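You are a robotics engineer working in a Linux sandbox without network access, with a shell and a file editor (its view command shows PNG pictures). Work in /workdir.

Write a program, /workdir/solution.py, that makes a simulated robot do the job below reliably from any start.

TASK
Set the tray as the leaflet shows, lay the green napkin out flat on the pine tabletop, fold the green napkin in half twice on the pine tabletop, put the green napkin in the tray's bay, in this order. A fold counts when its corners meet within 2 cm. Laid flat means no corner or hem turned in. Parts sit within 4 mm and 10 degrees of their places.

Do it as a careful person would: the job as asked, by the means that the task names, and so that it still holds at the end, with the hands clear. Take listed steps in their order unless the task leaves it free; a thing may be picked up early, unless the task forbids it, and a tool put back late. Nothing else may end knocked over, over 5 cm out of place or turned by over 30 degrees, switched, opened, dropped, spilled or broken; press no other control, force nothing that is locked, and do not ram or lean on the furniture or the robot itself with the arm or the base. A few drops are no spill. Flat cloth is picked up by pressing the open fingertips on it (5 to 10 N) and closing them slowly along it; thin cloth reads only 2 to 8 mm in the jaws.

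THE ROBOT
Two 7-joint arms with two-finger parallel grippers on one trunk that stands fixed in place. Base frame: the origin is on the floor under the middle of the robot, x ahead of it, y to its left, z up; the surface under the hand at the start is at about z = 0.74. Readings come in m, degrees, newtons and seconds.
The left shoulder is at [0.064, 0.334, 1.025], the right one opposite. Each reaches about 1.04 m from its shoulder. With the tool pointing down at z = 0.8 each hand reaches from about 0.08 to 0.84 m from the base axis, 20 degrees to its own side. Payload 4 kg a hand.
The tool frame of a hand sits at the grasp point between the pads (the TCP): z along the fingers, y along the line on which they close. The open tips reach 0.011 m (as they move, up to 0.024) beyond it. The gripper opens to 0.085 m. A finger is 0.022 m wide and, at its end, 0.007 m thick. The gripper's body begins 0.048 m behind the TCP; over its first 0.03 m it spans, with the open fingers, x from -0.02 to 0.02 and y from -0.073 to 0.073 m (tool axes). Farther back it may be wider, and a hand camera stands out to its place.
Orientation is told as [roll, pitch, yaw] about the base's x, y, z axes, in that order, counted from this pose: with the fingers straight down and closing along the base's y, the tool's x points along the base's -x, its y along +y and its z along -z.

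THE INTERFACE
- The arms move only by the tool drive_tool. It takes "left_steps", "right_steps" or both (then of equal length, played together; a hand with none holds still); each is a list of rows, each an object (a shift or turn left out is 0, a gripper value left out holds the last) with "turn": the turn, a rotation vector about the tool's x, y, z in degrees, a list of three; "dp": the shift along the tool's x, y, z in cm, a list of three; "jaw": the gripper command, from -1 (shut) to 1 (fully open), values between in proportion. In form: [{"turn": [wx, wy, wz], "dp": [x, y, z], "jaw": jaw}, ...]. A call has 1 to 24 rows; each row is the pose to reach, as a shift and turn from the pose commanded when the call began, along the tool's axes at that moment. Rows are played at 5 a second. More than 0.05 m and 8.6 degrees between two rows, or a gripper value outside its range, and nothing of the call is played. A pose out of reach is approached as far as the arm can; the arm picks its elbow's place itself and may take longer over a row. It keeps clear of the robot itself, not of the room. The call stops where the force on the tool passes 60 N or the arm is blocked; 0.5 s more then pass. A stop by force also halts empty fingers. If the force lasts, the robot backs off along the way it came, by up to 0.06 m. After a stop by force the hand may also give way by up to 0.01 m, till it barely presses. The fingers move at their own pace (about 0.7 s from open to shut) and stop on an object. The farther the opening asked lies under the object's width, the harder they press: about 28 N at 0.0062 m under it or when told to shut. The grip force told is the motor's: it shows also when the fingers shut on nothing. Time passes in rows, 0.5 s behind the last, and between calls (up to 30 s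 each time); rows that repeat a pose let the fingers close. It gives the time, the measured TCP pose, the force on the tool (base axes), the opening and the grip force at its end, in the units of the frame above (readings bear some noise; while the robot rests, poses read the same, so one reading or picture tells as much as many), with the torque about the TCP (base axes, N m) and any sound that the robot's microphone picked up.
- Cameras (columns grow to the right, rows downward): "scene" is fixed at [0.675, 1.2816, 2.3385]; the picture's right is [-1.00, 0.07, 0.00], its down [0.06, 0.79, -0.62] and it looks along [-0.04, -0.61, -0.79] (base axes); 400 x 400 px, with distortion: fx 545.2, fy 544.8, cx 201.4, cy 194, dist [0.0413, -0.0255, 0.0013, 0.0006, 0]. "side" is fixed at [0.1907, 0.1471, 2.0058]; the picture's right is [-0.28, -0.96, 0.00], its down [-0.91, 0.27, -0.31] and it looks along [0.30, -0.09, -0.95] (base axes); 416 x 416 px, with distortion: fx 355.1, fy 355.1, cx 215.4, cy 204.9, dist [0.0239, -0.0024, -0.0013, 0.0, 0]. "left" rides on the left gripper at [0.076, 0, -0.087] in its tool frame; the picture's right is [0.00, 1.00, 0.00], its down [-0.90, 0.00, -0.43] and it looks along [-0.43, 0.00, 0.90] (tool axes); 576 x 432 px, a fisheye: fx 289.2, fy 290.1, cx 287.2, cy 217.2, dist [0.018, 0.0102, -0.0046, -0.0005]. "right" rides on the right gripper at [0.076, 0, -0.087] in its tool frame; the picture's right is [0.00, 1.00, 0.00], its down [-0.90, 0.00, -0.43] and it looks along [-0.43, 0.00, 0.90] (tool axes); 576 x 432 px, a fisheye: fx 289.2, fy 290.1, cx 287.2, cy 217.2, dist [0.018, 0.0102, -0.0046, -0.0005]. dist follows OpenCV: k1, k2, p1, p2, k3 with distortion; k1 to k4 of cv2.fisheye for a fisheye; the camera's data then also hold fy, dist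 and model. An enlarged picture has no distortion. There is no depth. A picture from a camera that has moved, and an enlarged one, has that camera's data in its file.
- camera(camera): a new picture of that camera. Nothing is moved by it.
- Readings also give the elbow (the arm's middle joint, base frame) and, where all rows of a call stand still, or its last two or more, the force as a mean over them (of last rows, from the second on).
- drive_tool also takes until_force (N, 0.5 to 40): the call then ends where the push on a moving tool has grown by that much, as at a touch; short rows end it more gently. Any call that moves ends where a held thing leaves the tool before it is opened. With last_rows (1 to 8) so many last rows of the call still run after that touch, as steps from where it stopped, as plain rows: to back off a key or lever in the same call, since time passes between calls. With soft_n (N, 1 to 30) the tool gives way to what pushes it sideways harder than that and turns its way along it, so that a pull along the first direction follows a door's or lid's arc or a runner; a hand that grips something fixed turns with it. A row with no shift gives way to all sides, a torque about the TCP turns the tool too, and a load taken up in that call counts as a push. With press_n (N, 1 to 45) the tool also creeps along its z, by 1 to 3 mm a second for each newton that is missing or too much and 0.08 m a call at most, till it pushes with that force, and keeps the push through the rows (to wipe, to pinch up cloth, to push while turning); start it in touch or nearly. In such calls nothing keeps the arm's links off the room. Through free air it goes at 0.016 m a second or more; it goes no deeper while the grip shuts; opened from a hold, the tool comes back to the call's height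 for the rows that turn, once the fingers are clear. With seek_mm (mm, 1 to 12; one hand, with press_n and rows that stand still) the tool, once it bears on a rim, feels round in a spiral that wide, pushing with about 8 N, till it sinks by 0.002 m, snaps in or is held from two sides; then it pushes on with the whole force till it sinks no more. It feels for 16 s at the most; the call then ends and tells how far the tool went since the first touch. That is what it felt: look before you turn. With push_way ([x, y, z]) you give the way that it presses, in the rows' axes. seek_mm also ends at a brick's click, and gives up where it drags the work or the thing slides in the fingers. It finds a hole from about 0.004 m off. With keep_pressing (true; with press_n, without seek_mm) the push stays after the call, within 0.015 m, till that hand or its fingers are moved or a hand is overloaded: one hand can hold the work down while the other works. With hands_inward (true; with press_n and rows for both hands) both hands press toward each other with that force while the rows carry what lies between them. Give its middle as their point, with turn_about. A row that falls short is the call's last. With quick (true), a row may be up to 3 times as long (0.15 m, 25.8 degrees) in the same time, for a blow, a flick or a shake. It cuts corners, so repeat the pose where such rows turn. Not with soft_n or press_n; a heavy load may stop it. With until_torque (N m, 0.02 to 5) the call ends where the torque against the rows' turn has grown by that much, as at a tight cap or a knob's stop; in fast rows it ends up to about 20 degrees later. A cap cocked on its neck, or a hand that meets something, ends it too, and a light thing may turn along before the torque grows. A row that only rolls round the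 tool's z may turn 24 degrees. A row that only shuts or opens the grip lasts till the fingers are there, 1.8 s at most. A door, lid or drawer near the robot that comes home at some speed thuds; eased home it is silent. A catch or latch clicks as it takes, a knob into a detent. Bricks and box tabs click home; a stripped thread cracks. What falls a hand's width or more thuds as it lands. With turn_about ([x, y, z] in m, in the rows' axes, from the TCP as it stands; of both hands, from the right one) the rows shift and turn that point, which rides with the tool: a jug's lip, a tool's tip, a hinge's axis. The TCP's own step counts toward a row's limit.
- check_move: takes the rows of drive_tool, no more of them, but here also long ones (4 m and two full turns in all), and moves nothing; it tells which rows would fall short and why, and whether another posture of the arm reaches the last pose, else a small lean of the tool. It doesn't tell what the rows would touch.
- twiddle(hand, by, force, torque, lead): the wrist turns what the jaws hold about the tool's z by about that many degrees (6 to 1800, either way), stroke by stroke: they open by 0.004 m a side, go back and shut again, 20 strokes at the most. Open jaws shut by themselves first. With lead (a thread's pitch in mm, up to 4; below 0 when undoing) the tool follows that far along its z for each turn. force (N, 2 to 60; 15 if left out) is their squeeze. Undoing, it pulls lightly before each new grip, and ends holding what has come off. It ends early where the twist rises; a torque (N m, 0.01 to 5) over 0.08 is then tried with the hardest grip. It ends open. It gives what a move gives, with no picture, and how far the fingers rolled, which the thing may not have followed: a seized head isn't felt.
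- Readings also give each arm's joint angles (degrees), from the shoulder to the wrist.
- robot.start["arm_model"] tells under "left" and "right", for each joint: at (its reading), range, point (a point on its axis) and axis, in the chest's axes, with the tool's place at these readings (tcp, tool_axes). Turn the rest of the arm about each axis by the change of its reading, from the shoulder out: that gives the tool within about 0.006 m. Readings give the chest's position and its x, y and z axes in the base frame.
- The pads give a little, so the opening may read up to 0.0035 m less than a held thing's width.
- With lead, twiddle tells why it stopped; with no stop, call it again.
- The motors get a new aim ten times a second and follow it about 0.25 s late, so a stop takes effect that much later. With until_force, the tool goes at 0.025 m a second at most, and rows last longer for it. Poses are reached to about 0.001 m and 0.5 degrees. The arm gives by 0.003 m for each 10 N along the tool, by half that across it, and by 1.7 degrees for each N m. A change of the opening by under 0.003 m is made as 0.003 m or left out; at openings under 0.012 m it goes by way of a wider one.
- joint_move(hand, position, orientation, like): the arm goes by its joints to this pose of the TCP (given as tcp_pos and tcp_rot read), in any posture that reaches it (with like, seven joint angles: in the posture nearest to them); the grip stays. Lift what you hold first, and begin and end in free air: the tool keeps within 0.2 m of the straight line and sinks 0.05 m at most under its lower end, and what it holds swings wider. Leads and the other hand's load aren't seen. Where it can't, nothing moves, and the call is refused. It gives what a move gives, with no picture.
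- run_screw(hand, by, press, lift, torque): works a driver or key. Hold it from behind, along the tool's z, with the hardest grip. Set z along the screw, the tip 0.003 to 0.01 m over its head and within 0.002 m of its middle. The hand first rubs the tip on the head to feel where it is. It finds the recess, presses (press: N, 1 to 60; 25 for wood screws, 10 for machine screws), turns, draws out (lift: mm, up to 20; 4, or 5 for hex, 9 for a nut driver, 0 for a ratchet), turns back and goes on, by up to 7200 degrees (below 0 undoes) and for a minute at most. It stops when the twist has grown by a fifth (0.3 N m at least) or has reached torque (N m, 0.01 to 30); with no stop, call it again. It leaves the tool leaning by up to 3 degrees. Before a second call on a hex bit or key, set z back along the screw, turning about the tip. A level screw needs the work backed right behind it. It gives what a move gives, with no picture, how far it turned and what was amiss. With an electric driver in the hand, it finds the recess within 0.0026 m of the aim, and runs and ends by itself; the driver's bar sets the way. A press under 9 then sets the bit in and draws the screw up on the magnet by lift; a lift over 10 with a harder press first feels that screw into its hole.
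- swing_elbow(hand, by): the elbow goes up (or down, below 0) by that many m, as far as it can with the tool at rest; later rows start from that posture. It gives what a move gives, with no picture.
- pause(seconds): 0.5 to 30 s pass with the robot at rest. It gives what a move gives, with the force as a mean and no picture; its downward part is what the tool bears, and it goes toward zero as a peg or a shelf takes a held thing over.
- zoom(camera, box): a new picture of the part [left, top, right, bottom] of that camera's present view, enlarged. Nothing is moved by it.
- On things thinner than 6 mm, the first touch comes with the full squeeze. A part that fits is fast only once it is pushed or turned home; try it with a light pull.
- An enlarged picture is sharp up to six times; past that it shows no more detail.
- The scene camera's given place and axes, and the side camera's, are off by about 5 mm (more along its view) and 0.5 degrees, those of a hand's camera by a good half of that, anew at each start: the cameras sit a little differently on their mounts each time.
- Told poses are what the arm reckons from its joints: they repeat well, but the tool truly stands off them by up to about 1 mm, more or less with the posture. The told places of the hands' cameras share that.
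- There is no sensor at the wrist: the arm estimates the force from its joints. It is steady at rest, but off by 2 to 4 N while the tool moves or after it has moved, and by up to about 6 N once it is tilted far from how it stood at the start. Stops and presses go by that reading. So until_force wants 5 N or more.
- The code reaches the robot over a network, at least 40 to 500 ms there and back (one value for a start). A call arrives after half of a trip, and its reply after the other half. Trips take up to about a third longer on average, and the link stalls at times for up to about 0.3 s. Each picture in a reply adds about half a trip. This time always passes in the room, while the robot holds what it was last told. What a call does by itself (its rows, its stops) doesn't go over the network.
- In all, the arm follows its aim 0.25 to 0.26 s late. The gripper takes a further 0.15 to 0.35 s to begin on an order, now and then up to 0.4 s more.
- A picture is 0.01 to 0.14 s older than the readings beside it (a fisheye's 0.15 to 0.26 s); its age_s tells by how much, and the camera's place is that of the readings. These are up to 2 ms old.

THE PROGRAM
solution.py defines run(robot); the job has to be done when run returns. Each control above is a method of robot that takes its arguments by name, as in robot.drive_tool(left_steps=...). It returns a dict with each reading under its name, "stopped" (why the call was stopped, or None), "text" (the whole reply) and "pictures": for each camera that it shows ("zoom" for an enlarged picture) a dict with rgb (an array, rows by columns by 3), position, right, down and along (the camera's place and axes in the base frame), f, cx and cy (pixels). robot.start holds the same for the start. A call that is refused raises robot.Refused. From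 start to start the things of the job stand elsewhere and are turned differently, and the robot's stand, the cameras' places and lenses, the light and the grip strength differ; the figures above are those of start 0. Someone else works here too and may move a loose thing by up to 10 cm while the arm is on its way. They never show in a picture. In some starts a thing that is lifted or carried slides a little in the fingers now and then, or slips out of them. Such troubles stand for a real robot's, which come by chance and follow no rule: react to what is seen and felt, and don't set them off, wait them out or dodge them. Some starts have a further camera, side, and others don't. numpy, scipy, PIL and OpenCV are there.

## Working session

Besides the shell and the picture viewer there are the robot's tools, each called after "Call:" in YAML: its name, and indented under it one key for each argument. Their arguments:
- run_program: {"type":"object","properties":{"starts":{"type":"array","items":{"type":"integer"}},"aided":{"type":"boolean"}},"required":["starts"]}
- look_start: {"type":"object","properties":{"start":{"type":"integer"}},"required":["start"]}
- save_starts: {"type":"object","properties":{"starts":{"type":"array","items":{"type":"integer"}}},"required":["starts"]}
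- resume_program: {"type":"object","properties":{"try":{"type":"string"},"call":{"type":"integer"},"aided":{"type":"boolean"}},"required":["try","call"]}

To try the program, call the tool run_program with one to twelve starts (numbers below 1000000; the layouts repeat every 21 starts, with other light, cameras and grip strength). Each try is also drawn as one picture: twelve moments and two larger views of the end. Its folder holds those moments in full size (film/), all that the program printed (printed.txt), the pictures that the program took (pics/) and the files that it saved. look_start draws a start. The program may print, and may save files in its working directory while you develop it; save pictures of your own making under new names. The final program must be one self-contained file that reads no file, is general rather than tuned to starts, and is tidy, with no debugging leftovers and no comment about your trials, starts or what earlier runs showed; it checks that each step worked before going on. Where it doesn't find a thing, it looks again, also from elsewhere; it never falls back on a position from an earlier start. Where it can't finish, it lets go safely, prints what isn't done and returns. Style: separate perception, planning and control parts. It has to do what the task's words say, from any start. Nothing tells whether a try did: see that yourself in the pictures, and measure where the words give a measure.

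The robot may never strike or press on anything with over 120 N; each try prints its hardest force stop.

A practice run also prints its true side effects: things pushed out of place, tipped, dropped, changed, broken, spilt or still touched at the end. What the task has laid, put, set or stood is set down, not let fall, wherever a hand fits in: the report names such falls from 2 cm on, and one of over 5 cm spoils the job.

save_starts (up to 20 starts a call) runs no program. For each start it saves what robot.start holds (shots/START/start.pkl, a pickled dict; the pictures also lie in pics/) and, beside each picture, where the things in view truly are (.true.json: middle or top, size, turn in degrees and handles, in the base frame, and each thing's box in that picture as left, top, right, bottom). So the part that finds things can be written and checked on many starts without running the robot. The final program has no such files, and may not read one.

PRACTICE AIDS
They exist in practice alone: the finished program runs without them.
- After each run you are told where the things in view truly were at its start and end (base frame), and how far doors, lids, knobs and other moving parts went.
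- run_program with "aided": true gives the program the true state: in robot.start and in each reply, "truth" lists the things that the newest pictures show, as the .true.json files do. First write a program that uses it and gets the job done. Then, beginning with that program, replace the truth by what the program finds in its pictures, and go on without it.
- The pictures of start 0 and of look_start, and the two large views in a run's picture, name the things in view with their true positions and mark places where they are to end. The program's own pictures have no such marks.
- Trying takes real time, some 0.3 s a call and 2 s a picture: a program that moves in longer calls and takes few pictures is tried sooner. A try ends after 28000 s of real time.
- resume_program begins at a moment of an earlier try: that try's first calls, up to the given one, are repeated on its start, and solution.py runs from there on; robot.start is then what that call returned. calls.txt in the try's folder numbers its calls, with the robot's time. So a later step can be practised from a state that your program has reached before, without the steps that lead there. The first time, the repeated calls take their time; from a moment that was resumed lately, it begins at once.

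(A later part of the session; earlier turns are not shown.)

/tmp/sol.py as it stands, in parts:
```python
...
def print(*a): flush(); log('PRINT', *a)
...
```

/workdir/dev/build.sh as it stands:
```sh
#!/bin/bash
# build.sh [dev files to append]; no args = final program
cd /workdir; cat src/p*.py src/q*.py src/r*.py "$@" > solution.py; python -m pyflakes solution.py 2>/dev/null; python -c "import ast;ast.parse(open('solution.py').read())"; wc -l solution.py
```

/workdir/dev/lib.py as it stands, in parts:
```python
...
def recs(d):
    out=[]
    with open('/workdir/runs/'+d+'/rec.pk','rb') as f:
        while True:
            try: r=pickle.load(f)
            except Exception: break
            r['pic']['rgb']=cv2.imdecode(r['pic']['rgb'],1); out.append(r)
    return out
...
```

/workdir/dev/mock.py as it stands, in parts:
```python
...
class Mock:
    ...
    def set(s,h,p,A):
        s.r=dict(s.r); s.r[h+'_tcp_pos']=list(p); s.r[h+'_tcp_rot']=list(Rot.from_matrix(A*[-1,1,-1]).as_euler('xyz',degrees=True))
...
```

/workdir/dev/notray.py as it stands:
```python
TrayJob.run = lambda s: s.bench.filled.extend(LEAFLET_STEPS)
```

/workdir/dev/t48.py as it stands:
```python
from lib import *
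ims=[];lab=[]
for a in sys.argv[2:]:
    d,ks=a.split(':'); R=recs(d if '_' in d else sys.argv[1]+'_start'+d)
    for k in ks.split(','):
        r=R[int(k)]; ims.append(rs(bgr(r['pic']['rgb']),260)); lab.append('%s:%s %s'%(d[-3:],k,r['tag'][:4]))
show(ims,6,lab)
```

```bash
cd /workdir; cat src/r2_bench.py src/q2_grasps.py; tail -c 1500 runs/060_start2363/log.txt
```

```text
class Bench:
    """Takes the cameras to where they see things, and keeps what they have shown of the table."""

    def __init__(self, arms):
        self.arms = arms
        self.tray = self.leaflet = self.card_block = self.near_edge = self.right_edge = None
        self.loose, self.filled, self.stray = [], [], None

    def solids(self, but=None):
        """Everything that the hands have to keep clear of."""
        solids = tray_solids(self.tray)
        solids += [solid_of(part) for part in self.loose + [place.part(self.tray) for place in self.filled] if part is not but]
        if self.card_block:
            solids.append(Solid(self.card_block, CARD_BLOCK_HALF, 0, CARD_BLOCK_TOP))
        if self.leaflet:
            solids.append(leaflet_solid(self.leaflet))
        if self.right_edge is not None:
            solids.append(wall_beyond(self.right_edge))
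        return solids

    def travel(self, hand, q, gap):
        """Moves an empty hand round what stands in its way."""
        for goal in route(hand, self.arms.pose(hand), q, hand_points(gap), self.solids()):
            for stage in np.linspace(self.arms.pose(hand), goal, self.stages(hand, goal) + 1)[1:]:
                self.mind_elbow(hand)
                self.arms.move({hand: stage}, gap, hold=1)

    def stages(self, hand, goal):
        """In how many stages a hand goes to a goal. The elbow swings aside as the hand turns, so near the wall they are short."""
        roll = abs(posture(hand, goal)[0] - posture(hand, self.arms.pose(hand))[0])[6]
        return 1 + int(0.003 * roll / max(0.06, self.elbow_room(elbow_of(hand, goal))))

    def elbow_room(self, elbow):
        return np.inf if self.right_edge is None else elbow[1] - ELBOW_ROOM - self.right_edge + WALL_GAP

    def mind_elbow(self, hand):
        self.arms.raise_elbow(hand, 0.02 if self.elbow_room(self.arms.reading[hand + '_elbow']) < 0.075 else 0.07)

    def view(self, hand, points, height, heading=0):
        outline, solids = hand_points(FULL_GAP), self.solids()
        for rise, turn in product((0, 0.05, 0.12), (0, -45, 45)):
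            q = view_pose(hand, points, height + rise, heading + turn, lambda q: clearance(hand, q, outline, solids))
            if q is not None:
                return self.travel(hand, q, FULL_GAP)
        raise Trouble(f'the {hand} hand cannot get a view of {np.mean(points, axis=0).round(2)}')

    def park(self, hand):
        self.travel(hand, REST[hand], FULL_GAP)

    def get_bearings(self):
        """Finds the tray, the leaflet and the table's edges, and corrects the seats of both cameras on the tray."""
        for hand in HANDS:
            self.arms.reseat(hand, REST[hand])
        pictures = [self.locate_tray()]
        beside = self.tray.point((0, -TRAY_HALF[1] - 0.14), TABLE_Z)
        for offset in ((-0.08, 0), (0.18, 0), (0.10, -0.05), (-0.15, -0.05)):
            self.view('right', square(beside + np.r_[offset, 0], 0.14), 0.39)
            pictures.append(self.arms.look('right'))
            self.leaflet = find_leaflet(pictures[-1], self.tray) if offset[0] > 0 else self.leaflet
            edges = self._edges(pictures, beside)
            if self.leaflet and edges:
                break
        else:
            raise Trouble("the leaflet or the table's edges were not found")
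        self.near_edge, self.right_edge = edges
        self.correct_camera('right', pictures, [(0.19, 0), (0.28, -70)])
        self.near_edge, self.right_edge = self._edges(pictures, beside) or edges
        self.view('left', square(self.tray.point((0, 0.15), TABLE_Z), 0.2), 0.40)
        self.correct_camera('left', [self.arms.look('left')], [(0.18, -20)])

    def correct_camera(self, hand, pictures, views):
        """Adds close pictures of the tray, from some heights and headings, to those at hand and calibrates on them all."""
        points = self.tray.point((0.115, 0), TRAY_TOP) + box((0.075, 0.125), [0])
        for rise in (0, 0.03, 0.06):
            close = []
            for height, heading in views:
                self.view(hand, points, height + rise, heading)
                close.append(self.arms.zoom(hand, points))
            tray, support = calibrate(pictures + close, self.tray, movable=hand == 'right')
            if support > 0.4:
                self.tray = tray
                return self.park(hand)
        raise Trouble(f"the {hand} camera's pictures of the tray do not agree")

    def locate_tray(self):
        """Looks over the table from above until the tray shows; returns that picture."""
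        for x, y in ((0.45, -0.25), (0.55, -0.10), (0.35, -0.10), (0.50, -0.40)):
            self.arms.move({'right': pose([x, y, 1.15], 0, (-15, 0))}, hold=1)
            picture = self.arms.look('right')
            tray = find_tray(picture)
            if tray:
                self.tray = tray
                return picture
        raise Trouble('the tray was not found')

    def check_tray(self, picture, spot):
        """Takes the tray's place anew from a close picture of a spot on it; tells whether it showed where it was thought to be."""
        tray, support = refit_tray(picture, self.tray, spot)
        if support > 0.25:
            self.tray = tray
        return support > 0.25

    def inspect(self, centre, half, height, heading=0):
        """Looks at a level square; notes and returns the parts that stand there. A kind that has strayed is also looked
        for in the tray and on its side."""
        points = square(centre, half + 0.02, 0.06)
        self.view('right', points, height, heading)
        picture = self.arms.zoom('right', points)
        found = [part for part in spot_all(picture, centre, half)
                 if self._possible(part) and (abs(self.tray.local(part.foot)) > TRAY_HALF + 0.012).any()]
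        if self.stray:
            seated = [place.part(self.tray) for place in self.filled if (place.kind, self.stray) != (CUP, CANDLE)]
            for spot in (spot_in_tray, spot_toppled):
                for part in spot(picture, self.stray, centre, half, self.tray):
                    if apart(part, seated + found) and self._possible(part):
                        found.append(part)
        self.loose = found + [part for part in self.loose if apart(part, found)]
        self.card_block = next((Frame(*part.foot[:2], part.yaw) for part in found if abs(part.foot[2] - CARD_FOOT) < 0.001), self.card_block)
        return found

    def missing(self):
        """The kinds of those parts that are neither set nor known to stand anywhere."""
        return set(Counter(place.kind for place in LEAFLET_STEPS[len(self.filled):]) - Counter(part.kind for part in self.loose))

    def search(self):
        """Inspects the table square by square, beginning beside the tray, until no part is missing. Further rounds
        look from other places and closer."""
        for xs, ys, height, heading in (((0.12, 0.30, 0.48), (0.17, 0.41), 0.37, 0),
                                        ((0.09, 0.21, 0.39, 0.53), (0.11, 0.29, 0.47, 0.65), 0.32, 0),
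                                        ((0.09, 0.24, 0.39, 0.54), (0.09, 0.24, 0.39), 0.24, -45)):
            for y, x in product(ys, xs):
                if not self.missing():
                    return
                with suppress(Trouble):
                    self.inspect(np.array([self.near_edge + x, self.right_edge + y, TABLE_Z]), height * 0.38, height, heading)

    def _possible(self, part):
        """Whether a find can be a part, rather than a print on the leaflet or something beyond the table."""
        return leaflet_solid(self.leaflet).beside(part.middle) > 0.005 and (part.middle[:2] > (self.near_edge, self.right_edge)).all()

    @staticmethod
    def _edges(pictures, origin):
        near, right = table_edge(pictures, origin, 180, 0.13), table_edge(pictures, origin, -90, 0.2)
        return near and right and (origin[0] - near, origin[1] - right)


def hand_points(gap):
    """Points on the outside of the hand, its camera and the wrist, in the hand's own axes."""
    wrist = [ring(radius, -back, 12) for back, radius in ((0.10, 0.05), (0.14, 0.055), (0.19, 0.065), (0.25, 0.05), (0.31, 0.06))]
    return np.vstack(hand_pieces(gap) + wrist + [CAMERA_SEAT + box((0.023, 0.022), [-0.03, 0.015])])


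@dataclass(frozen=True)
class Solid:
    """An upright box with rounded corners. Without sides it is a cylinder, with a taper a wedge."""
    frame: Frame
    half: tuple
    radius: float
    top: float
    taper: float = 0.0

    def beside(self, points):
        """How far points lie to the side of it."""
        outside = abs(self.frame.local(points)) - self.half
        outside[..., 0] = (outside[..., 0] + self.taper * (points[..., 2] - TABLE_Z)) / np.hypot(1, self.taper)
        return norm(np.maximum(outside, 0)) + np.minimum(outside.max(-1), 0) - self.radius

    def distance(self, points):
        flat, above = self.beside(points), points[..., 2] - self.top
        return np.hypot(np.maximum(flat, 0), np.maximum(above, 0)) + np.minimum(np.maximum(flat, above), 0)


def tray_solids(tray):
    """The tray's floor, the block that holds the seats, and the three walls of the bay."""
    def slab(low, high, top=TRAY_TOP):
        return Solid(Frame(*tray.point(np.add(low, high) / 2, 0)[:2], tray.yaw), np.subtract(high, low) / 2, 0, top)

    (x, y), (near, right), (far, left) = TRAY_HALF, BAY_CENTRE - BAY_HALF, BAY_CENTRE + BAY_HALF
    return [slab((-x, -y), (x, y), BAY_Z), slab((far, -y), (x, y)), slab((-x, -y), (near, y)), slab((-x, -y), (x, right)), slab((-x, left), (x, y))]


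def hull_of(kind):
    """Points round the foot and the top of a part."""
    if kind is CARD:
        return np.array([(0, y, z) for y in np.linspace(-1, 1, 7) * CARD.radius for z in (0, CARD.height)])
    return np.vstack([ring(kind.radius, z, 12) for z in (0, kind.height)] + [np.zeros(3)])


def solid_of(part):
    top = part.points(shape_of(part.kind))[:, 2].max()
    if part.kind is CARD:
        return Solid(Frame(*part.foot[:2], part.yaw), (0.001, CARD.radius), 0, top)
    return Solid(Frame(*part.middle[:2], part.yaw), (part.toppled * part.kind.height / 3, 0), part.kind.radius, top)


def leaflet_solid(corner):
    middle = Frame(*corner.point(LEAFLET_HALF, 0)[:2], corner.yaw)
    return Solid(middle, LEAFLET_HALF, 0, TABLE_Z + LEAFLET_HEIGHT, LEAFLET_HALF[0] / LEAFLET_HEIGHT)


def wall_beyond(right_edge):
    return Solid(Frame(0, right_edge - WALL_GAP - 1, 0), (2, 1), 0, 2)


def clearance(hand, q, outline, solids):
    """How far a hand and its elbow keep from the solids. The arm swings its elbow to the right as the hand turns left."""
    elbow = elbow_of(hand, q)
    elbow[1] -= ELBOW_ROOM + 0.0008 * max(0, q[3] - bearing(elbow - SHOULDER[hand]))
    points = np.vstack([q[:3] + outline @ tool_axes(q).T, elbow])
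    return min(points[:, 2].min() - TABLE_Z + 0.008, *(solid.distance(points).min() for solid in solids))


def route(hand, start, goal, outline, solids):
    """Way points for a hand that keep it clear of the solids, by as small a detour as will do."""
    def cost(way):
        poses = np.vstack([np.linspace(a, b, 7)[1:] for a, b in zip([start] + way, way)])
        crowding = sum(max(0, 0.02 - clearance(hand, q, outline, solids)) for q in poses) / len(way)
        strain = max(arm_strain(hand, q) for q in poses)
        return 20 * crowding + norm(np.diff([start] + way, axis=0)[:, :3]).sum() + 10 * max(0, strain - 1)

    detours = [np.array([-back, 0, rise]) for back in (0, 0.05, 0.10, 0.16) for rise in (0, 0.05, 0.10)][1:]
    if cost([goal]) < norm((goal - start)[:3]) + 0.02:
        return [goal]
    return min([[goal]] + [[shifted((start + goal) / 2, detour), goal] for detour in detours]
               + [[shifted(start, detour), shifted(goal, detour), goal] for detour in detours], key=cost)


def low_route(start, goal, outline, held, solids, edges):
    """Way points that carry a held part round or just over the solids and away from the table's near and right edges,
    so that it has not far to fall. Under it there is always room to slide down a little in the fingers."""
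    length = norm((goal - start)[:2])
    share = np.linspace(0, 1, 4 + int(length / 0.012))[:, None]
    straight, aside = start + share * (goal - start), np.r_[unit(bearing(goal - start) + 90), 0, 0, 0]
    turned = np.array([tool_axes(q).T for q in straight])
    sag = (HEADROOM - 0.008) * UP
    offsets = np.concatenate([outline @ turned, held.points(hull_of(held.kind)) @ turned - sag], axis=1)
    low, tall = ([solid for solid in solids if (solid.top > TABLE_Z + 0.15) == high] for high in (False, True))
    ways = []
    for bow, twist in product(np.linspace(-0.12, 0.12, 9), np.linspace(-0.05, 0.05, 5)):
        way = straight + aside * min(1, length / 0.2) * (bow * np.sin(np.pi * share) + twist * np.sin(2 * np.pi * share))
        points = way[:, None, :3] + offsets
        floor = np.max([np.where(solid.beside(points) < 0.011, solid.top, TABLE_Z) for solid in low], axis=0)
        heights = (floor - offsets[..., 2]).max(1) + 0.008
        heights = np.minimum(np.maximum.accumulate(heights), np.maximum.accumulate(heights[::-1])[::-1])
        steps = np.r_[0, norm(np.diff(way[:, :2], axis=0))]
        way[:, 2] = (ndimage.maximum_filter1d(heights, 3) - abs(steps.cumsum()[:, None] - steps.cumsum())).max(1)
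        feet = way[:, :3] + held.foot @ turned
        exposed = np.clip(1 - (feet[:, :2] - edges).min(1) / 0.1, 0, None)
        ways.append((steps @ (((feet[:, 2] - TABLE_Z) / 0.05) ** 2 + 0.3 + 4 * exposed), way))
    best, least = None, np.inf
    for cost, way in sorted(ways, key=lambda pair: pair[0]):
        if cost < least:
            cost += sum(40 * max(0, 0.012 - clearance('right', q, outline, tall)) + 10 * max(0, arm_strain('right', q) - 1) for q in way[::2])
            if cost < least:
                best, least = way, cost
    return np.vstack([best, goal])


@dataclass(frozen=True)
class Grasp:
    """How the hand takes a part: the width between its pads, its heading at the pick, its pitch, its turn on the way,
    the play between the part and the open pads, how much nearer to the part's foot it grips than is usual for
    the kind, and by how much the width may be off."""
    width: float
    heading: float
    pitch: float
    turn: float = 0.0
    play: float = 0.011
    lower: float = 0.0
    leeway: float = 0.004

    @property
    def open_gap(self):
        return max(self.width + self.play, 0.02)

    @property
    def loose_gap(self):
        return max(self.width + 0.006, 0.013)

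    def pose(self, part):
        return tips_at(part.points((part.kind.grip - self.lower) * UP), self.heading, self.pitch * unit(self.heading), self.width,
                       inset=0.007 if part.toppled else 0.011)


def stance_cost(q, outline, solids):
    """How awkward a pose is for taking or setting down a part; infinite where the arm or the neighbours forbid it."""
    strain = max(arm_strain('right', shifted(q, rise * UP)) for rise in (0, CARRY_RISE))
    if strain >= 1:
        return np.inf
    room = clearance('right', q, outline, solids)
    return np.inf if room < 0.002 else strain ** 2 + 4 * max(0, 1 - room / 0.012) ** 2


def plan_grasp(part, goal, solids):
    """The least awkward grasp that serves both to pick a part up and to set it down at its goal, or None.
    A card may be taken by its edges or by its faces."""
    ways = [(2 * part.kind.radius, np.r_[-150:181:10])]
    if part.kind is CARD:
        ways = [(2 * CARD.radius, part.yaw + np.r_[-180, 0, 180]), (0.002, part.yaw + np.r_[-90, 90])]
    turn = wrap(goal.yaw - part.yaw)
    turns = [turn, turn - 360 * np.sign(turn)] if part.kind is CARD or part.kind.grooves else [None]
    best, least = None, np.inf
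    for pitch, (width, headings) in product((0, -10, -20, 10, -28, 20, -35, -42, 30, 38, -50, -57), ways):
        cost = (pitch / 25) ** 2 * (2 if pitch > 0 else 1)
        if cost >= least:
            continue
        grasps = [Grasp(width, heading, pitch) for heading in headings]
        pick_outline, place_outline = hand_points(grasps[0].open_gap), hand_points(grasps[0].loose_gap)
        picks = np.array([stance_cost(grasp.pose(part), pick_outline, solids) for grasp in grasps])
        for turn in turns:
            ends = headings + (turn or 0)
            places = np.array([stance_cost(Grasp(width, heading, pitch).pose(goal), place_outline, solids) for heading in ends])
            total = cost + picks[:, None] + places + (abs(ends - headings[:, None]) + abs(ends - goal.yaw)) / 200
            if turn is not None:
                total = np.where(np.eye(len(headings)), total, np.inf)
            i, j = argmax(-total)
            if total[i, j] < least:
                best, least = replace(grasps[i], turn=ends[j] - headings[i]), total[i, j]
    return best


def plan_fetch(part, solids):
    """The least awkward grasp with which a round part can be taken as it stands or lies, or None. A toppled one
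    is taken by its sides or else by its ends."""
    kind, width = part.kind, 2 * part.kind.radius
    middle = part.toppled * (kind.grip - kind.height / 2)
    ways = [(0.0, Grasp(width, heading, 0, lower=middle, leeway=0.008)) for heading in np.r_[-150:181:15]]
    if part.toppled and not kind.grooves:
        ways = [(abs(slew) / 15 + 20 * abs(shift), Grasp(width, part.yaw + turn + slew, 0, lower=middle + shift))
                for turn, slew, shift in product((-180, 0, 180), (0, -15, 15), np.r_[0, -0.3, 0.3] * kind.height)]
        ways += [(0.5, Grasp(kind.height, part.yaw + turn, 0, play=0.013, lower=middle, leeway=0.008)) for turn in (-270, -90, 90, 270)]
    best, least = None, np.inf
    for pitch, (cost, grasp) in product((0, -12, 12, -24, 24, -36, 36), ways):
        grasp, cost = replace(grasp, pitch=pitch), cost + abs(pitch) / 30 + abs(grasp.heading) / 200
        if cost < least:
            cost += stance_cost(grasp.pose(part), hand_points(grasp.open_gap), solids)
            if cost < least:
                best, least = grasp, cost
    return best


def plan_stand(held, start, gap, tray, solids, lying=False):
    """The least awkward pose in which a hand that comes from a start has its part in the bay, and its cost. The part
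    is upright there, or else lies crosswise, so that the hand can come at it from either end."""
    kind, outline, yaw = held.kind, hand_points(gap), in_room(held, start).yaw
    solids = solids + [Solid(Frame(*REST['left'][:2], 0), (0, 0), 0.1, 2)]
    best, least = None, np.inf
    for turn, x, y in product(sorted(np.r_[-180:181:20], key=abs), (0, -0.05, 0.05), (0, -0.05, 0.05)):
        part = Part(kind, tray.point(BAY_CENTRE + [x, y], BAY_Z + lying * (kind.radius - kind.height / 2)), np.eye(3))
        q = pose_for(held, laid(part, yaw + turn, 90 * lying), start[3] + turn)
        cost = abs(turn) / 150 + max(0, q[3]) / 250 + 3 * norm((q - start)[:2]) + 4 * np.hypot(x, y)
        cost += lying * abs(wrap(yaw + turn - 90, 180)) / 30
        if cost < least:
            cost += stance_cost(q, outline, solids)
        if cost < least:
            cost += sum(10 * max(0, arm_strain('right', shifted(way, 0.04 * UP)) - 0.9) for way in np.linspace(start, q, 7))
            if cost < least:
                best, least = q, cost
    return best, least


def plan_righting(part, tray, solids):
    """The least awkward grasp across a toppled part with which the hand can stand it up in the bay, or None. The camera's
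    side is toward the part's top, so that it ends uppermost."""
    best, least = None, np.inf
    for pitch, winding, slew, play in product((22, 30, 14, 36, 8), (0, -360, 360), (0, -12, 12), (0.02, 0.011)):
        grasp = Grasp(2 * part.kind.radius, part.yaw + winding + slew, pitch, play=play)
        aligned = laid(part, part.yaw + slew, part.tilt)
        cost = abs(slew) / 6 + 0.01 / play + stance_cost(grasp.pose(part), hand_points(grasp.open_gap), solids)
        if cost < least:
            cost += plan_stand(in_hand(aligned, grasp.pose(part)), grasp.pose(part), grasp.loose_gap, tray, solids)[1]
            if cost < least:
                best, least = grasp, cost
    return best


def in_hand(part, q):
    """A part's place in the axes of a hand that holds it."""
    axes = tool_axes(q)
    return replace(part, foot=(part.foot - q[:3]) @ axes, axes=axes.T @ part.axes)


def in_room(held, q):
    axes = tool_axes(q)
    return replace(held, foot=q[:3] + axes @ held.foot, axes=axes @ held.axes)


def pose_for(held, goal, near_heading):
    """The pose that brings a held part to a goal."""
    axes = goal.axes @ held.axes.T
    return pose_of(goal.foot - axes @ held.foot, axes, near_heading)
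 -0.2] 0.0 0.84 [-1, 0, 1, -1, 'tilt', 3] z0.8 T [1.0, 0.5] 0.3 seen 0.97 [0, -1] 0 set [0, 1, 0, -2] OK t281 n153
oranpum k39 look 0.82 [0, 0, 0, 0] g-40/0/3  gap 0.0369  h24/39/50 T [-1.5, 0.6] 0.1 aim [0.1, -0.6] 0.0 0.93 [0, 1, 1, 0] z0.2 T [2.0, -1.3] -0.3 seen 0.9 [-3, 0] -1 set [2, -1, 0, 0] OK t315 n171
saltsha k44 look 1.0 [0, 0, 0] g-50/0/0  gap 0.0315  h24/42/50 LOST at [-176, -172, 24] gap 0.0253 [([-175, -172, 30], 2)] T [-0.6, 0.6] 0.2 seen 0.0 [0, 0] 0 set [252, 253, 16] FAIL t344 n188
saltsha k48 look 1.0 [0, 1, 0] g-50/0/0  gap 0.0312  h24/42/50 T [0.1, 1.0] 0.5 aim [0.6, -1.0] 0.0 1.0 [0, 0, 2] z2.4 T [-0.1, -0.7] 0.1 seen 1.0 [0, 0] 0 set [-1, 0, 0] OK t379 n206
peppsha k52 look 1.0 [1, 0, 0] g50/0/0  gap 0.0315  h24/30/50 LOST at [80, -82, 49] gap 0.026 [([74, -84, 56], 13)] T [0.2, -0.5] -0.0 seen 0.0 [-4, -1] 0 set [-11, -6, 5, 'tilt', 48] FAIL t411 n224
peppsha k56 search5 pepps5 search5 pepps5 search5 pepps5 E51 search5 pepps5 TROUBLE the pepper shaker did not show in a close look peppsha k84 search5 pepps5 search5 pepps5 search5 pepps5 search5 pepps5 TROUBLE the pepper shaker did not show in a close look peppsha k112 search5 pepps5 search5 pepps5 search5 pepps5 E51 search5 pepps5 TROUBLE the pepper shaker did not show in a close look
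PRINT Stopped because the pepper shaker did not show in a close look. Not done: setting the tray, laying the napkin flat, the first fold, the second fold, putting the napkin in the bay.
end t 768.8 cpu 197 elbow y -0.557
```

```bash
cd /workdir/dev; sed -n 1,200p ../src/p0_head.py | sed -n 25,150p; python - <<'EOF'
from lib import *
R=recs('060_start2363')
for k in range(53,64):
    r=R[k]; print(k,r['tag'],r['cam'],[ {a:b for a,b in o.items() if a not in('box','name')} for o in r['truth'] if 'pepper' in o['name']] if k in(55,) else '')
EOF
python t48.py 060 2363:54,55,56,57,58,59
```

```text
CAMERA_AXES = np.array([[0, 1, 0], [-0.9026, 0, -0.4304], [-0.4304, 0, 0.9026]]).T
UP = np.array([0.0, 0.0, 1.0])

TABLE_Z, WALL_GAP = 0.740, 0.04
TRAY_TOP, SEAT_Z = TABLE_Z + 0.026, TABLE_Z + 0.016
TRAY_HALF = np.array([0.180, 0.115])
BAY_CENTRE, BAY_HALF, BAY_Z = np.array([-0.0625, 0.0]), np.array([0.1113, 0.108]), TABLE_Z + 0.008
WELLS = [(0.138, 0.074, 0.0245), (0.138, -0.074, 0.0245), (0.0795, 0.027, 0.0215), (0.0795, -0.027, 0.0215),
         (0.0795, 0.081, 0.0175), (0.0795, -0.081, 0.0175)]
SLOT, SLOT_HALF = (0.142, 0.0), (0.0015, 0.030)
CARD_BLOCK_HALF, CARD_BLOCK_TOP, CARD_FOOT = (0.0175, 0.045), TABLE_Z + 0.016, TABLE_Z + 0.006
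LEAFLET_HALF, LEAFLET_HEIGHT = np.array([0.097, 0.210]), 0.265
CHECK_SIDE, NAPKIN_Z = 0.016, TABLE_Z + 0.001
OPEN, HALVED, QUARTERED = np.array([0.350, 0.350]), np.array([0.350, 0.175]), np.array([0.175, 0.175])
PINE_TINT, WALNUT_TINT, PAPER_TINT = np.array([0.18, 0.31]), np.array([0.12, -0.05]), np.array([-0.12, -0.20])
CREAM_TINT, GREENNESS = np.array([-0.10, -0.10]), np.float32([-1.0, 0.5])


@dataclass(frozen=True)
class Kind:
    """A kind of part. grip is the height at which the pads take it; profile gives the radii and heights of what
    shows the tint; grooves are the bearings of a pumpkin's grooves as it stands in the leaflet."""
    name: str
    radius: float
    height: float
    grip: float
    tint: tuple
    profile: tuple = ()
    grooves: tuple = ()


PUMPKIN_PROFILE = ((0.009, 0.0), (0.015, 0.005), (0.0185, 0.011), (0.0193, 0.018), (0.0186, 0.024), (0.016, 0.030), (0.010, 0.034))
CAP_PROFILE = ((0.0135, 0.047), (0.0135, 0.052), (0.011, 0.056), (0.006, 0.058))
CUP = Kind('copper cup', 0.023, 0.040, 0.029, (0.30, 0.15), ((0.0231, 0.0), (0.0232, 0.041)))
CANDLE = Kind('votive candle', 0.018, 0.063, 0.056, (-0.07, -0.06), ((0.018, 0.0), (0.018, 0.063)))
CARD = Kind('thanks card', 0.029, 0.060, 0.050, (-0.08, -0.10))
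WHITE_PUMPKIN = Kind('mini white pumpkin', 0.0195, 0.033, 0.024, (-0.08, -0.09), PUMPKIN_PROFILE,
                     (25, 54, 90, 120, 166, 201, 239, 266, 305, 340))
ORANGE_PUMPKIN = Kind('mini orange pumpkin', 0.0195, 0.034, 0.024, (0.35, 0.35), PUMPKIN_PROFILE,
                      (18, 58, 90, 124, 155, 202, 238, 273, 301, 340))
SALT = Kind('salt shaker', 0.016, 0.058, 0.038, (0.03, 0.35), CAP_PROFILE)
PEPPER = Kind('pepper shaker', 0.016, 0.058, 0.038, (0.03, 0.35), CAP_PROFILE)
JAR_HEIGHT, JAR_TINT = 0.046, (-0.06, -0.16)


@dataclass(frozen=True, eq=False)
class Part:
    """A part with the middle of its foot at a point; unturned axes are as the leaflet shows it."""
    kind: Kind
    foot: np.ndarray
    axes: np.ndarray
    support: float = 1.0

    @property
    def yaw(self):
        return wrap(bearing(self.axes[:, 1]) - 90)

    @property
    def tilt(self):
        return np.degrees(np.arccos(np.clip(self.axes[2, 2], -1, 1)))

    @property
    def toppled(self):
        return self.tilt > 25

    @property
    def middle(self):
        return self.foot + self.axes[:, 2] * self.kind.height / 2

    def points(self, local):
        return self.foot + local @ self.axes.T


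@dataclass(frozen=True)
class Frame:
    """A place and a turn on the table."""
    x: float
    y: float
    yaw: float

    def point(self, local, z):
        local = np.asarray(local, float)
        return (np.array([self.x, self.y, 0]) + local[..., :1] * unit(self.yaw) + local[..., 1:2] * unit(self.yaw + 90)
                + np.asarray(z)[..., None] * UP)

    def local(self, points):
        offset = np.asarray(points)[..., :2] - [self.x, self.y]
        return np.stack([offset @ unit(self.yaw)[:2], offset @ unit(self.yaw + 90)[:2]], -1)


@dataclass(frozen=True)
class Place:
    """Where in the tray a part belongs, with the heights of the floor and of the rim of its seat."""
    kind: Kind
    spot: tuple
    floor: float = SEAT_Z
    rim: float = TRAY_TOP

    def part(self, tray, yaw=0.0):
        return Part(self.kind, tray.point(self.spot[:2], self.floor), yaw_axes(tray.yaw + yaw))


LEAFLET_STEPS = (Place(CUP, WELLS[0]), Place(CUP, WELLS[1]),
                 *(Place(CANDLE, well, SEAT_Z + 0.004, SEAT_Z + CUP.height) for well in WELLS[:2]), Place(CARD, SLOT),
                 Place(WHITE_PUMPKIN, WELLS[2]), Place(ORANGE_PUMPKIN, WELLS[3]), Place(SALT, WELLS[4]), Place(PEPPER, WELLS[5]))


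class Trouble(Exception):
    """A step did not work."""


def unit(angle):
    angle = np.radians(angle)
    return np.stack([np.cos(angle), np.sin(angle), 0 * angle], -1)


def bearing(vector):
    return np.degrees(np.arctan2(vector[..., 1], vector[..., 0]))


def wrap(angle, period=360):
    return (angle + period / 2) % period - period / 2


def norm(vector):
    return np.linalg.norm(vector, axis=-1)
53 pre peppsha right 
54 set peppsha right 
55 lost peppsha right [{'centre': [0.686, -0.245, 0.787], 'size': [0.032, 0.032, 0.058], 'yaw': -108.0, 'tilt': 48, 'foot_top_z': [0.751, 0.823]}]
56 search right 
57 search right 
58 search right 
59 search right 
60 search right 
61 look peppsha right 
62 look peppsha right 
63 search right 
```

View /workdir/dev/a.png

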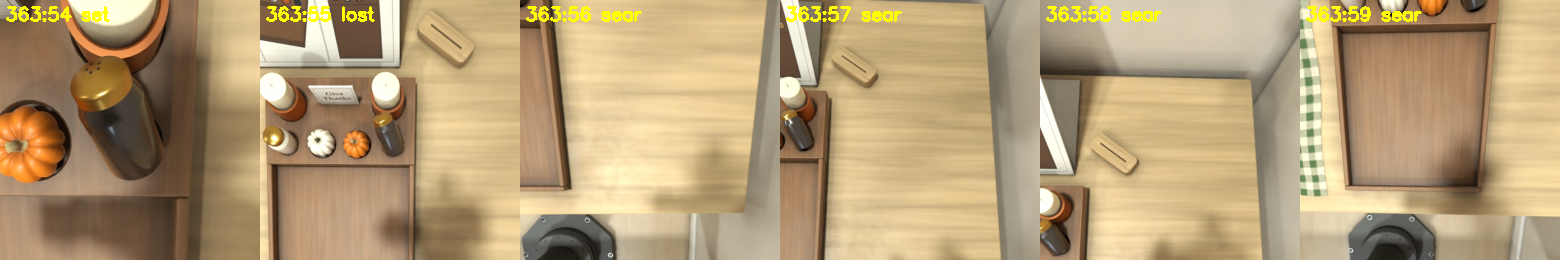

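```bash
cd /workdir/runs; for d in 03[1-9]_* 04* 05* 060*; do [ -f $d/log.txt ] || continue; if grep -q LOST $d/log.txt; then echo "$d $(grep LOST $d/log.txt | sed -E 's/^([a-z]+) .*LOST at (\[[^]]*\]).*/\1\2/' | tr '\n' ' ') $(grep -c 'PRINT Stopped' $d/log.txt)"; fi; done; echo; for n in 031 035 036 043 049 050 051 056 060; do echo -n "$n:$(ls -d ${n}_* 2>/dev/null | wc -l) "; done; cat ../dev/x5.py | head -70
```

```text
033_start225 E109 E55 coppcup k7 E70 search votic10,votic10,thanc10,coppc9,oranp7,pepps10,coppc9,salts10,whitp9 look 1.0 [-1, 1, 0] E21 g-90/-10/90 pre 0.86 [1, 2] gap 0.0299  LOST at [-150, -295, 106] [([347, -331, -720], 0), ([33, -241, 20], 0)] FAIL t87 n41 coppcup[112, -2, 105]  1
033_start229 E107 E57 coppcup k7 E73 search coppc9,votic10,thanc10,coppc9,oranp7,pepps10,salts6,votic10,whitp10 look 1.0 [-2, -1, 0] g20/-10/0 pre 0.91 [-1, 0] gap 0.046  LOST at [46, -188, 105] [([248, -157, 20], 0), ([26, -244, 20], 0)] FAIL t86 n41 coppcup[137, 74, 49]  1
034_start218 E25 coppcup k7 E99 E114 search7 coppc8,coppc8,salts6,votic9,pepps9,votic10,thanc10,whitp9,oranp6 look 1.0 [0, 0, 0] g10/-10/-10 pre 0.9 [0, 0] gap 0.0446  h24/34/50 LOST at [-152, -367, 24] gap 0.0446 [([-139, -244, 20], 0), ([-153, -368, 20], 0)] T [-0.8, -0.7] 0.2 seen 0.12 [3, -1] 0 set [276, 318, 16] FAIL t109 n51  0
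034_start225 thancar[141, 0, 24]  1
035_start231 oranpum[0, -172, 25]  0
035_start237 oranpum[58, -67, 49] saltsha[17, -90, 50]  1
038_start1011 E49 coppcup k7 search3 votic10,coppc9,coppc9,whitp9,thanc10,oranp7,pepps9,salts9,votic10 look 1.0 [-2, -1, 0] E33 g30/-20/0 pre 0.91 [0, -1] gap 0.0447  h24/46/58 LOST at [28, -217, 50] gap 0.0 [([18, -245, 20], 0), ([81, -318, 20], 0)] T [-0.9, -0.7] 0.1 seen 0.11 [3, -1] 0 set [119, 318, 16] FAIL t90 n45 coppcup[147, -250, 25]  0
040_start400 votican[107, 134, 148]  1
040_start402 E52 coppcup k7 search3 votic9,coppc9,coppc8,whitp9,thanc10,oranp7,pepps9,salts9,votic10 look 1.0 [-1, 1, 0] E35 g30/-20/0  gap 0.0449  DROP az-123 LOST at [90, 39, 158] gap 0.0 [([79, 18, 44], 68), ([82, -319, 20], 0)] T [-0.8, -1.5] 0.5 seen 0.12 [2, -1] 0 set [58, 55, 9, 'tilt', 68] FAIL t98 n49 coppcup[-12, 0, 32] coppcup[117, -70, 156] coppcup[-63, 1, 32] whitpum[67, -111, 151] whitpum[-12, -50, 32] whitpum[-13, 0, 31] oranpum[-1, -17, 130] oranpum[-12, -49, 32] saltsha[-18, -12, 150]  1
040_start404 E5 coppcup k7 search3 coppc9,thanc10,coppc7,oranp8,salts9,votic10,votic9,pepps10,whitp8 look 0.94 [-2, 0, 0] E27 g30/-20/0  gap 0.0456  DROP az105 LOST at [44, -271, 130] gap 0.0 [([38, -233, 23], 90), ([149, -353, 20], 0)] T [-0.8, -1.9] 0.3 seen 0.12 [3, -1] 0 set [99, 305, 19, 'tilt', 90] FAIL t97 n48 coppcup[-54, -38, 47] coppcup[141, -96, 156] whitpum[4, -8, 131] oranpum[74, -39, 149] saltsha[-1, -131, 122] saltsha[-13, 1, 32]  1
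040_start406 E104 E57 coppcup k7 search3 votic9,thanc10,coppc7,salts7,votic8,coppc9,oranp7,pepps9,whitp8 look 1.0 [-1, 0, 0] E38 g-80/-10/80  gap 0.0456  DROP az81 LOST at [-78, -152, 156] gap 0.0 [([-82, -167, 20], 0), ([43, -186, 20], 0)] T [-0.6, -0.5] 0.1 seen 0.09 [1, -2] 0 set [95, 259, 16] FAIL t99 n48 coppcup[73, -66, 157] coppcup[-14, 0, 32]  1
040_start408 E47 E65 E24 coppcup k7 search2 coppc7,coppc7,salts10,votic10,whitp9,thanc10,oranp8,pepps8,votic10 look 1.0 [0, 1, 0] g0/0/0  gap 0.0449  DROP az90 LOST at [83, -269, 131] gap 0.0 [([63, -233, 23], 90), ([162, -352, 20], 0)] E7 T [-0.9, -1.2] 0.2 seen 0.1 [-3, 0] 0 set [74, 306, 24, 'tilt', 90] E50 FAIL t113 n48 coppcup[-64, -1, 30] coppcup[103, -141, 156] votican[-92, -372, 123] votican[-13, 0, 32] whitpum[-12, -171, 124]  1
040_start410 votican[4, -155, 148] votican[43, -332, 123] votican[-10, -47, 53] whitpum[49, 3, 151]  1
040_start412 coppcup[172, -53, 155] coppcup[-13, 1, 32] votican[213, -315, 201] whitpum[7, -1, 129] whitpum[-62, 49, 32]  1
040_start414 coppcup[125, -189, 130] coppcup[-63, 0, 32] votican[207, -137, 123] votican[-13, -50, 33] whitpum[3, -53, 132] oranpum[-62, -204, 125] oranpum[-13, 0, 31] saltsha[-155, -297, 122] saltsha[-62, 0, 31] peppsha[29, -184, 121]  1
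041_start404 E5 coppcup k7 search3 coppc9,thanc10,coppc8,oranp8,salts8,votic10,votic9,pepps10,whitp8 look 0.93 [-2, 0, 0] E28 g30/-20/0  gap 0.0452  DROP az105 LOST at [43, -271, 131] gap 0.0 [([37, -232, 23], 90), ([149, -353, 20], 0)] T [-1.0, -0.4] 0.1 seen 0.12 [2, -1] 0 set [100, 306, 19, 'tilt', 90] FAIL t97 n48 coppcup[-65, 50, 28] coppcup[140, -96, 156]  1
041_start406 E105 E56 coppcup k7 search3 votic9,thanc10,coppc7,salts7,votic8,coppc9,oranp8,pepps9,whitp8 look 1.0 [0, 0, 0] g-80/-10/80  gap 0.0456  DROP az81 LOST at [-78, -150, 156] gap 0.0 [([-60, -160, 20], 0), ([43, -184, 20], 0)] T [-0.5, 0.0] 0.3 seen 0.11 [2, -2] 0 set [94, 259, 16] FAIL t98 n47 coppcup[70, -79, 157] coppcup[-13, 0, 32] votican[134, -157, 148] whitpum[14, -76, 131] whitpum[-10, -7, 41] saltsha[-6, -191, 120] saltsha[-63, 0, 32] peppsha[-99, -215, 120] peppsha[-63, 0, 32]  1
041_start410 votican[4, -154, 149] votican[43, -333, 123] votican[-12, -50, 32] whitpum[50, 4, 149] whitpum[-12, -51, 32] oranpum[-17, -137, 149]  1
041_start415 E31 E77 coppcup k7 search2 coppc9,salts9,votic10,votic10,whitp9,thanc10,coppc9,oranp7,pepps9 look 1.0 [-2, -1, 0] g0/0/0  gap 0.0444  DROP az127 LOST at [87, -61, 157] gap 0.0 [([217, -231, 20], 0), ([81, -28, 46], 91)] E58 T [-0.4, -1.3] -0.1 seen 0.12 [2, -1] 0 set [56, 101, 2, 'tilt', 91] FAIL t95 n45 coppcup[-12, 0, 31] coppcup[176, -75, 157] coppcup[-12, 0, 32] votican[165, -11, 148]  1
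041_start417 E2 coppcup k7 search3 votic9,thanc10,coppc9,coppc9,pepps9,whitp9,oranp7,salts9,votic10 look 1.0 [-3, 0, 0] g50/-20/-20  gap 0.0459  DROP az-147 LOST at [152, -46, 156] gap 0.0 [([144, -57, 46], 0), ([60, -317, 20], 0)] T [-0.9, -1.3] 0.2 seen 0.14 [-4, 0] 0 set [-7, 130, -10] FAIL t100 n46 coppcup[138, 75, 50] votican[80, -87, 148] votican[-63, 0, 32] votican[165, -131, 149]  1
041_start419 E51 E64 E26 coppcup k7 search2 coppc9,coppc6,salts9,whitp9,thanc10,oranp6,pepps9,votic10,votic8 look 1.0 [-1, 0, 0] g0/-10/0  gap 0.046  DROP az-54 LOST at [-27, -174, 131] gap 0.0 [([-3, -204, 23], 90), ([213, -174, 20], 0)] T [-1.4, -2.0] 0.2 seen 0.03 [-3, 0] 0 set [-77, 247, 16] FAIL t91 n45 coppcup[-12, 0, 32] coppcup[155, -127, 50]  1
043_start2104 saltsha[73, 75, 49] saltsha[-62, 50, 32]  0
043_start2128 votican[64, -179, 25]  0
049_start2245 coppcup[249, -154, 27] whitpum[38, -219, 24]  0
050_start2245 votican[251, -214, 24]  1
050_start2257 thancar[-63, 0, 32]  1
051_start2268 thancar[125, -156, 48]  1
056_start2296 votican[64, -188, 24]  0
056_start2298 saltsha[16, -278, 24]  0
056_start2304 whitpum[22, -180, 25]  0
060_start2363 votican[68, -236, 24] saltsha[-176, -172, 24] peppsha[80, -82, 49]  1

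031:3 035:12 036:6 043:12 049:12 050:12 051:12 056:12 060:12 
def _x5(s):
    b, a = s.bench, s.arms; s.place = LEAFLET_STEPS[4]; b.filled = []
    part = s.sight(CARD); s.grasp = plan_grasp(part, s.place.part(b.tray), b.solids(but=part)); s.goal_yaw = 0
    s.approach(part); s.pick(part); a.shift(['right'], .09*UP)
    def truth():
        SPY.r.camera(camera='left'); o = [o for o in SPY.r.camera(camera='scene').get('truth', []) + SPY.r.camera(camera='right').get('truth', []) if o['name'] == CARD.name]; return o[0]
    bay = b.tray.point(BAY_CENTRE, BAY_Z)
    q = pose_for(s.held, Part(CARD, bay+[.03, 0, .012], yaw_axes(0, -35)), 0)
    a.move({'right': [shifted(q, .07*UP), q]}, hold=1); a.wait(['right'], 4, .075); a.shift(['right'], .08*UP)
    for pitch, force in ((0, 6), (12, 6), (22, 6), (30, 6), (22, 10), (38, 6)):
        o = truth(); note('card', o['centre'], o['yaw'], o['tilt'])
        if o['tilt'] < 80: break
        top = 180+wrap(o['yaw']+90-180, 180); c = np.array(o['centre']); h = top-360*(top > 170)*0
        h = wrap(top); h = h-360 if h > 0 else h
        q = tips_at(np.r_[(c+.018*unit(top))[:2], BAY_Z], h, pitch*unit(h), .065); q = shifted(q, .011*np.sin(np.radians(pitch))*UP-0.011*unit(h)*(pitch > 0))
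        note('pitch', pitch, 'strain', round(arm_strain('right', q), 2))
        a.move({'right': [shifted(q, .06*UP), shifted(q, .006*UP)]}, .065, hold=2)
        a.move({'right': shifted(q, -.006*UP)}, step=.002, until_force=force); note('z', mm(a.pose('right')[2]-q[2], 1), 'F', a.reading['right_force'])
        a.shut(['right']); note('gap', a.gap('right'), 'F', a.reading['right_force'])
        a.shift(['right'], .05*UP, step=.01, hold=1); note('lift', a.gap('right'), a.stopped()[:30]); o = truth(); note(o['centre'], o['tilt'])
        if a.gap('right') > .05:
            p0 = a.pose('right'); p1 = shifted(p0, .04*UP); p1[4:] = ((pitch-50)*unit(h))[:2]
            try: a.move({'right': p1}, hold=1)
            except Trouble: pass
            o = truth(); note('turned', a.gap('right'), o['centre'], o['tilt']); SPY.tag = 'x'; a.look('right')
            a.move({'right': [p0, shifted(q, .004*UP)]}, step=.02, hold=1)
        a.wait(['right'], 3, .075); a.shift(['right'], .08*UP); flush()
    raise Trouble('done')
TrayJob.run = _x5
```

```bash
cd /workdir; dev/build.sh dev/dbg.py dev/cl.py dev/notray.py; (cd dev; python mock.py dbg.py cl.py notray.py 2>&1 | tail -3); dev/build.sh; python -c "import ast;ast.parse(open('solution.py').read())"; wc -l solution.py; grep -n "open(\|SPY\|truth\|note(" solution.py | head; python - <<'EOF'
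import re,ast
t=open('/workdir/solution.py').read(); T=ast.parse(t)
names=set()
for n in ast.walk(T):
    if isinstance(n,(ast.FunctionDef,ast.ClassDef)): names.add(n.name)
for n in T.body:
    if isinstance(n,ast.Assign):
        for x in ast.walk(n.targets[0]):
            if isinstance(x,ast.Name): names.add(x.id)
    if isinstance(n,(ast.Import,ast.ImportFrom)):
        for a in n.names: names.add(a.asname or a.name)
print([n for n in names if len(re.findall(r'\b'+n+r'\b',t))<2])
EOF
rm -rf src_v5; cp -r src src_v5; cp solution.py dev/solution_v5.py
```

```text
2164 solution.py
second_fold k9 E228 | S [210, 373] 0 [350, 175] rag 0 ov [-35, -35] E171 | S [158, 373] 0 [350, 175] rag 0 ov [17, 17] cnr -17 E303 F 0 0 hem [2.0, 2.0]  cnr 245 J 53 -20 76 E349 | S [160, 373] 0 [175, 175] rag 0 ov [-73, -73] t109 n89
put_in_bay k15 E196 | S [150, 373] 0 [175, 175] rag 0 ov [-62, -62] E157 | S [66, 373] 0 [175, 175] rag 0 ov [22, 22] cnr -22 E311 F 0 0 hem [2.0, 2.0]  J 53 -20 76 t167 n131
end t 167.50000000000003 cpu 7 elbow y -0.249
2031 solution.py
2031 solution.py
['optimize']
```

```bash
cd /workdir; sed -n 1,26p src/p0_head.py; grep -n "optimize\|least_squares" solution.py
```

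```text
"""Sets the guest tray as its leaflet shows, folds the napkin twice and lays it in the tray's bay.

Lengths are in metres and angles in degrees, in the robot's base frame.
"""
from collections import Counter
from contextlib import suppress
from dataclasses import dataclass, replace
from itertools import product

import cv2
import numpy as np
from scipy import ndimage, optimize
from scipy.spatial.transform import Rotation as Rot

# ======================================================================================================
# The robot and the things of the job
# ======================================================================================================

HANDS = ('left', 'right')
SHOULDER = {'left': np.array([0.064, 0.334, 1.025]), 'right': np.array([0.064, -0.334, 1.025])}
UPPER_ARM, FOREARM, HAND_LENGTH, ELBOW_ROOM = 0.4208, 0.3143, 0.3095, 0.075
FULL_GAP = 0.085
CARRY_RISE, HEADROOM = 0.07, 0.024
CAMERA_SEAT = np.array([0.076, 0.0, -0.087])
CAMERA_AXES = np.array([[0, 1, 0], [-0.9026, 0, -0.4304], [-0.4304, 0, 0.9026]]).T
UP = np.array([0.0, 0.0, 1.0])
12:from scipy import ndimage, optimize
```

```bash
cd /workdir; sed -i 's/^from scipy import ndimage, optimize$/from scipy import ndimage/' src/p0_head.py; dev/build.sh; cp src/p0_head.py src_v5/; cp solution.py dev/solution_v5.py; python -c "import solution; print(solution.run)"; rm -rf __pycache__
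```

```text
2031 solution.py
<function run at 0x7f0ba62db240>
```

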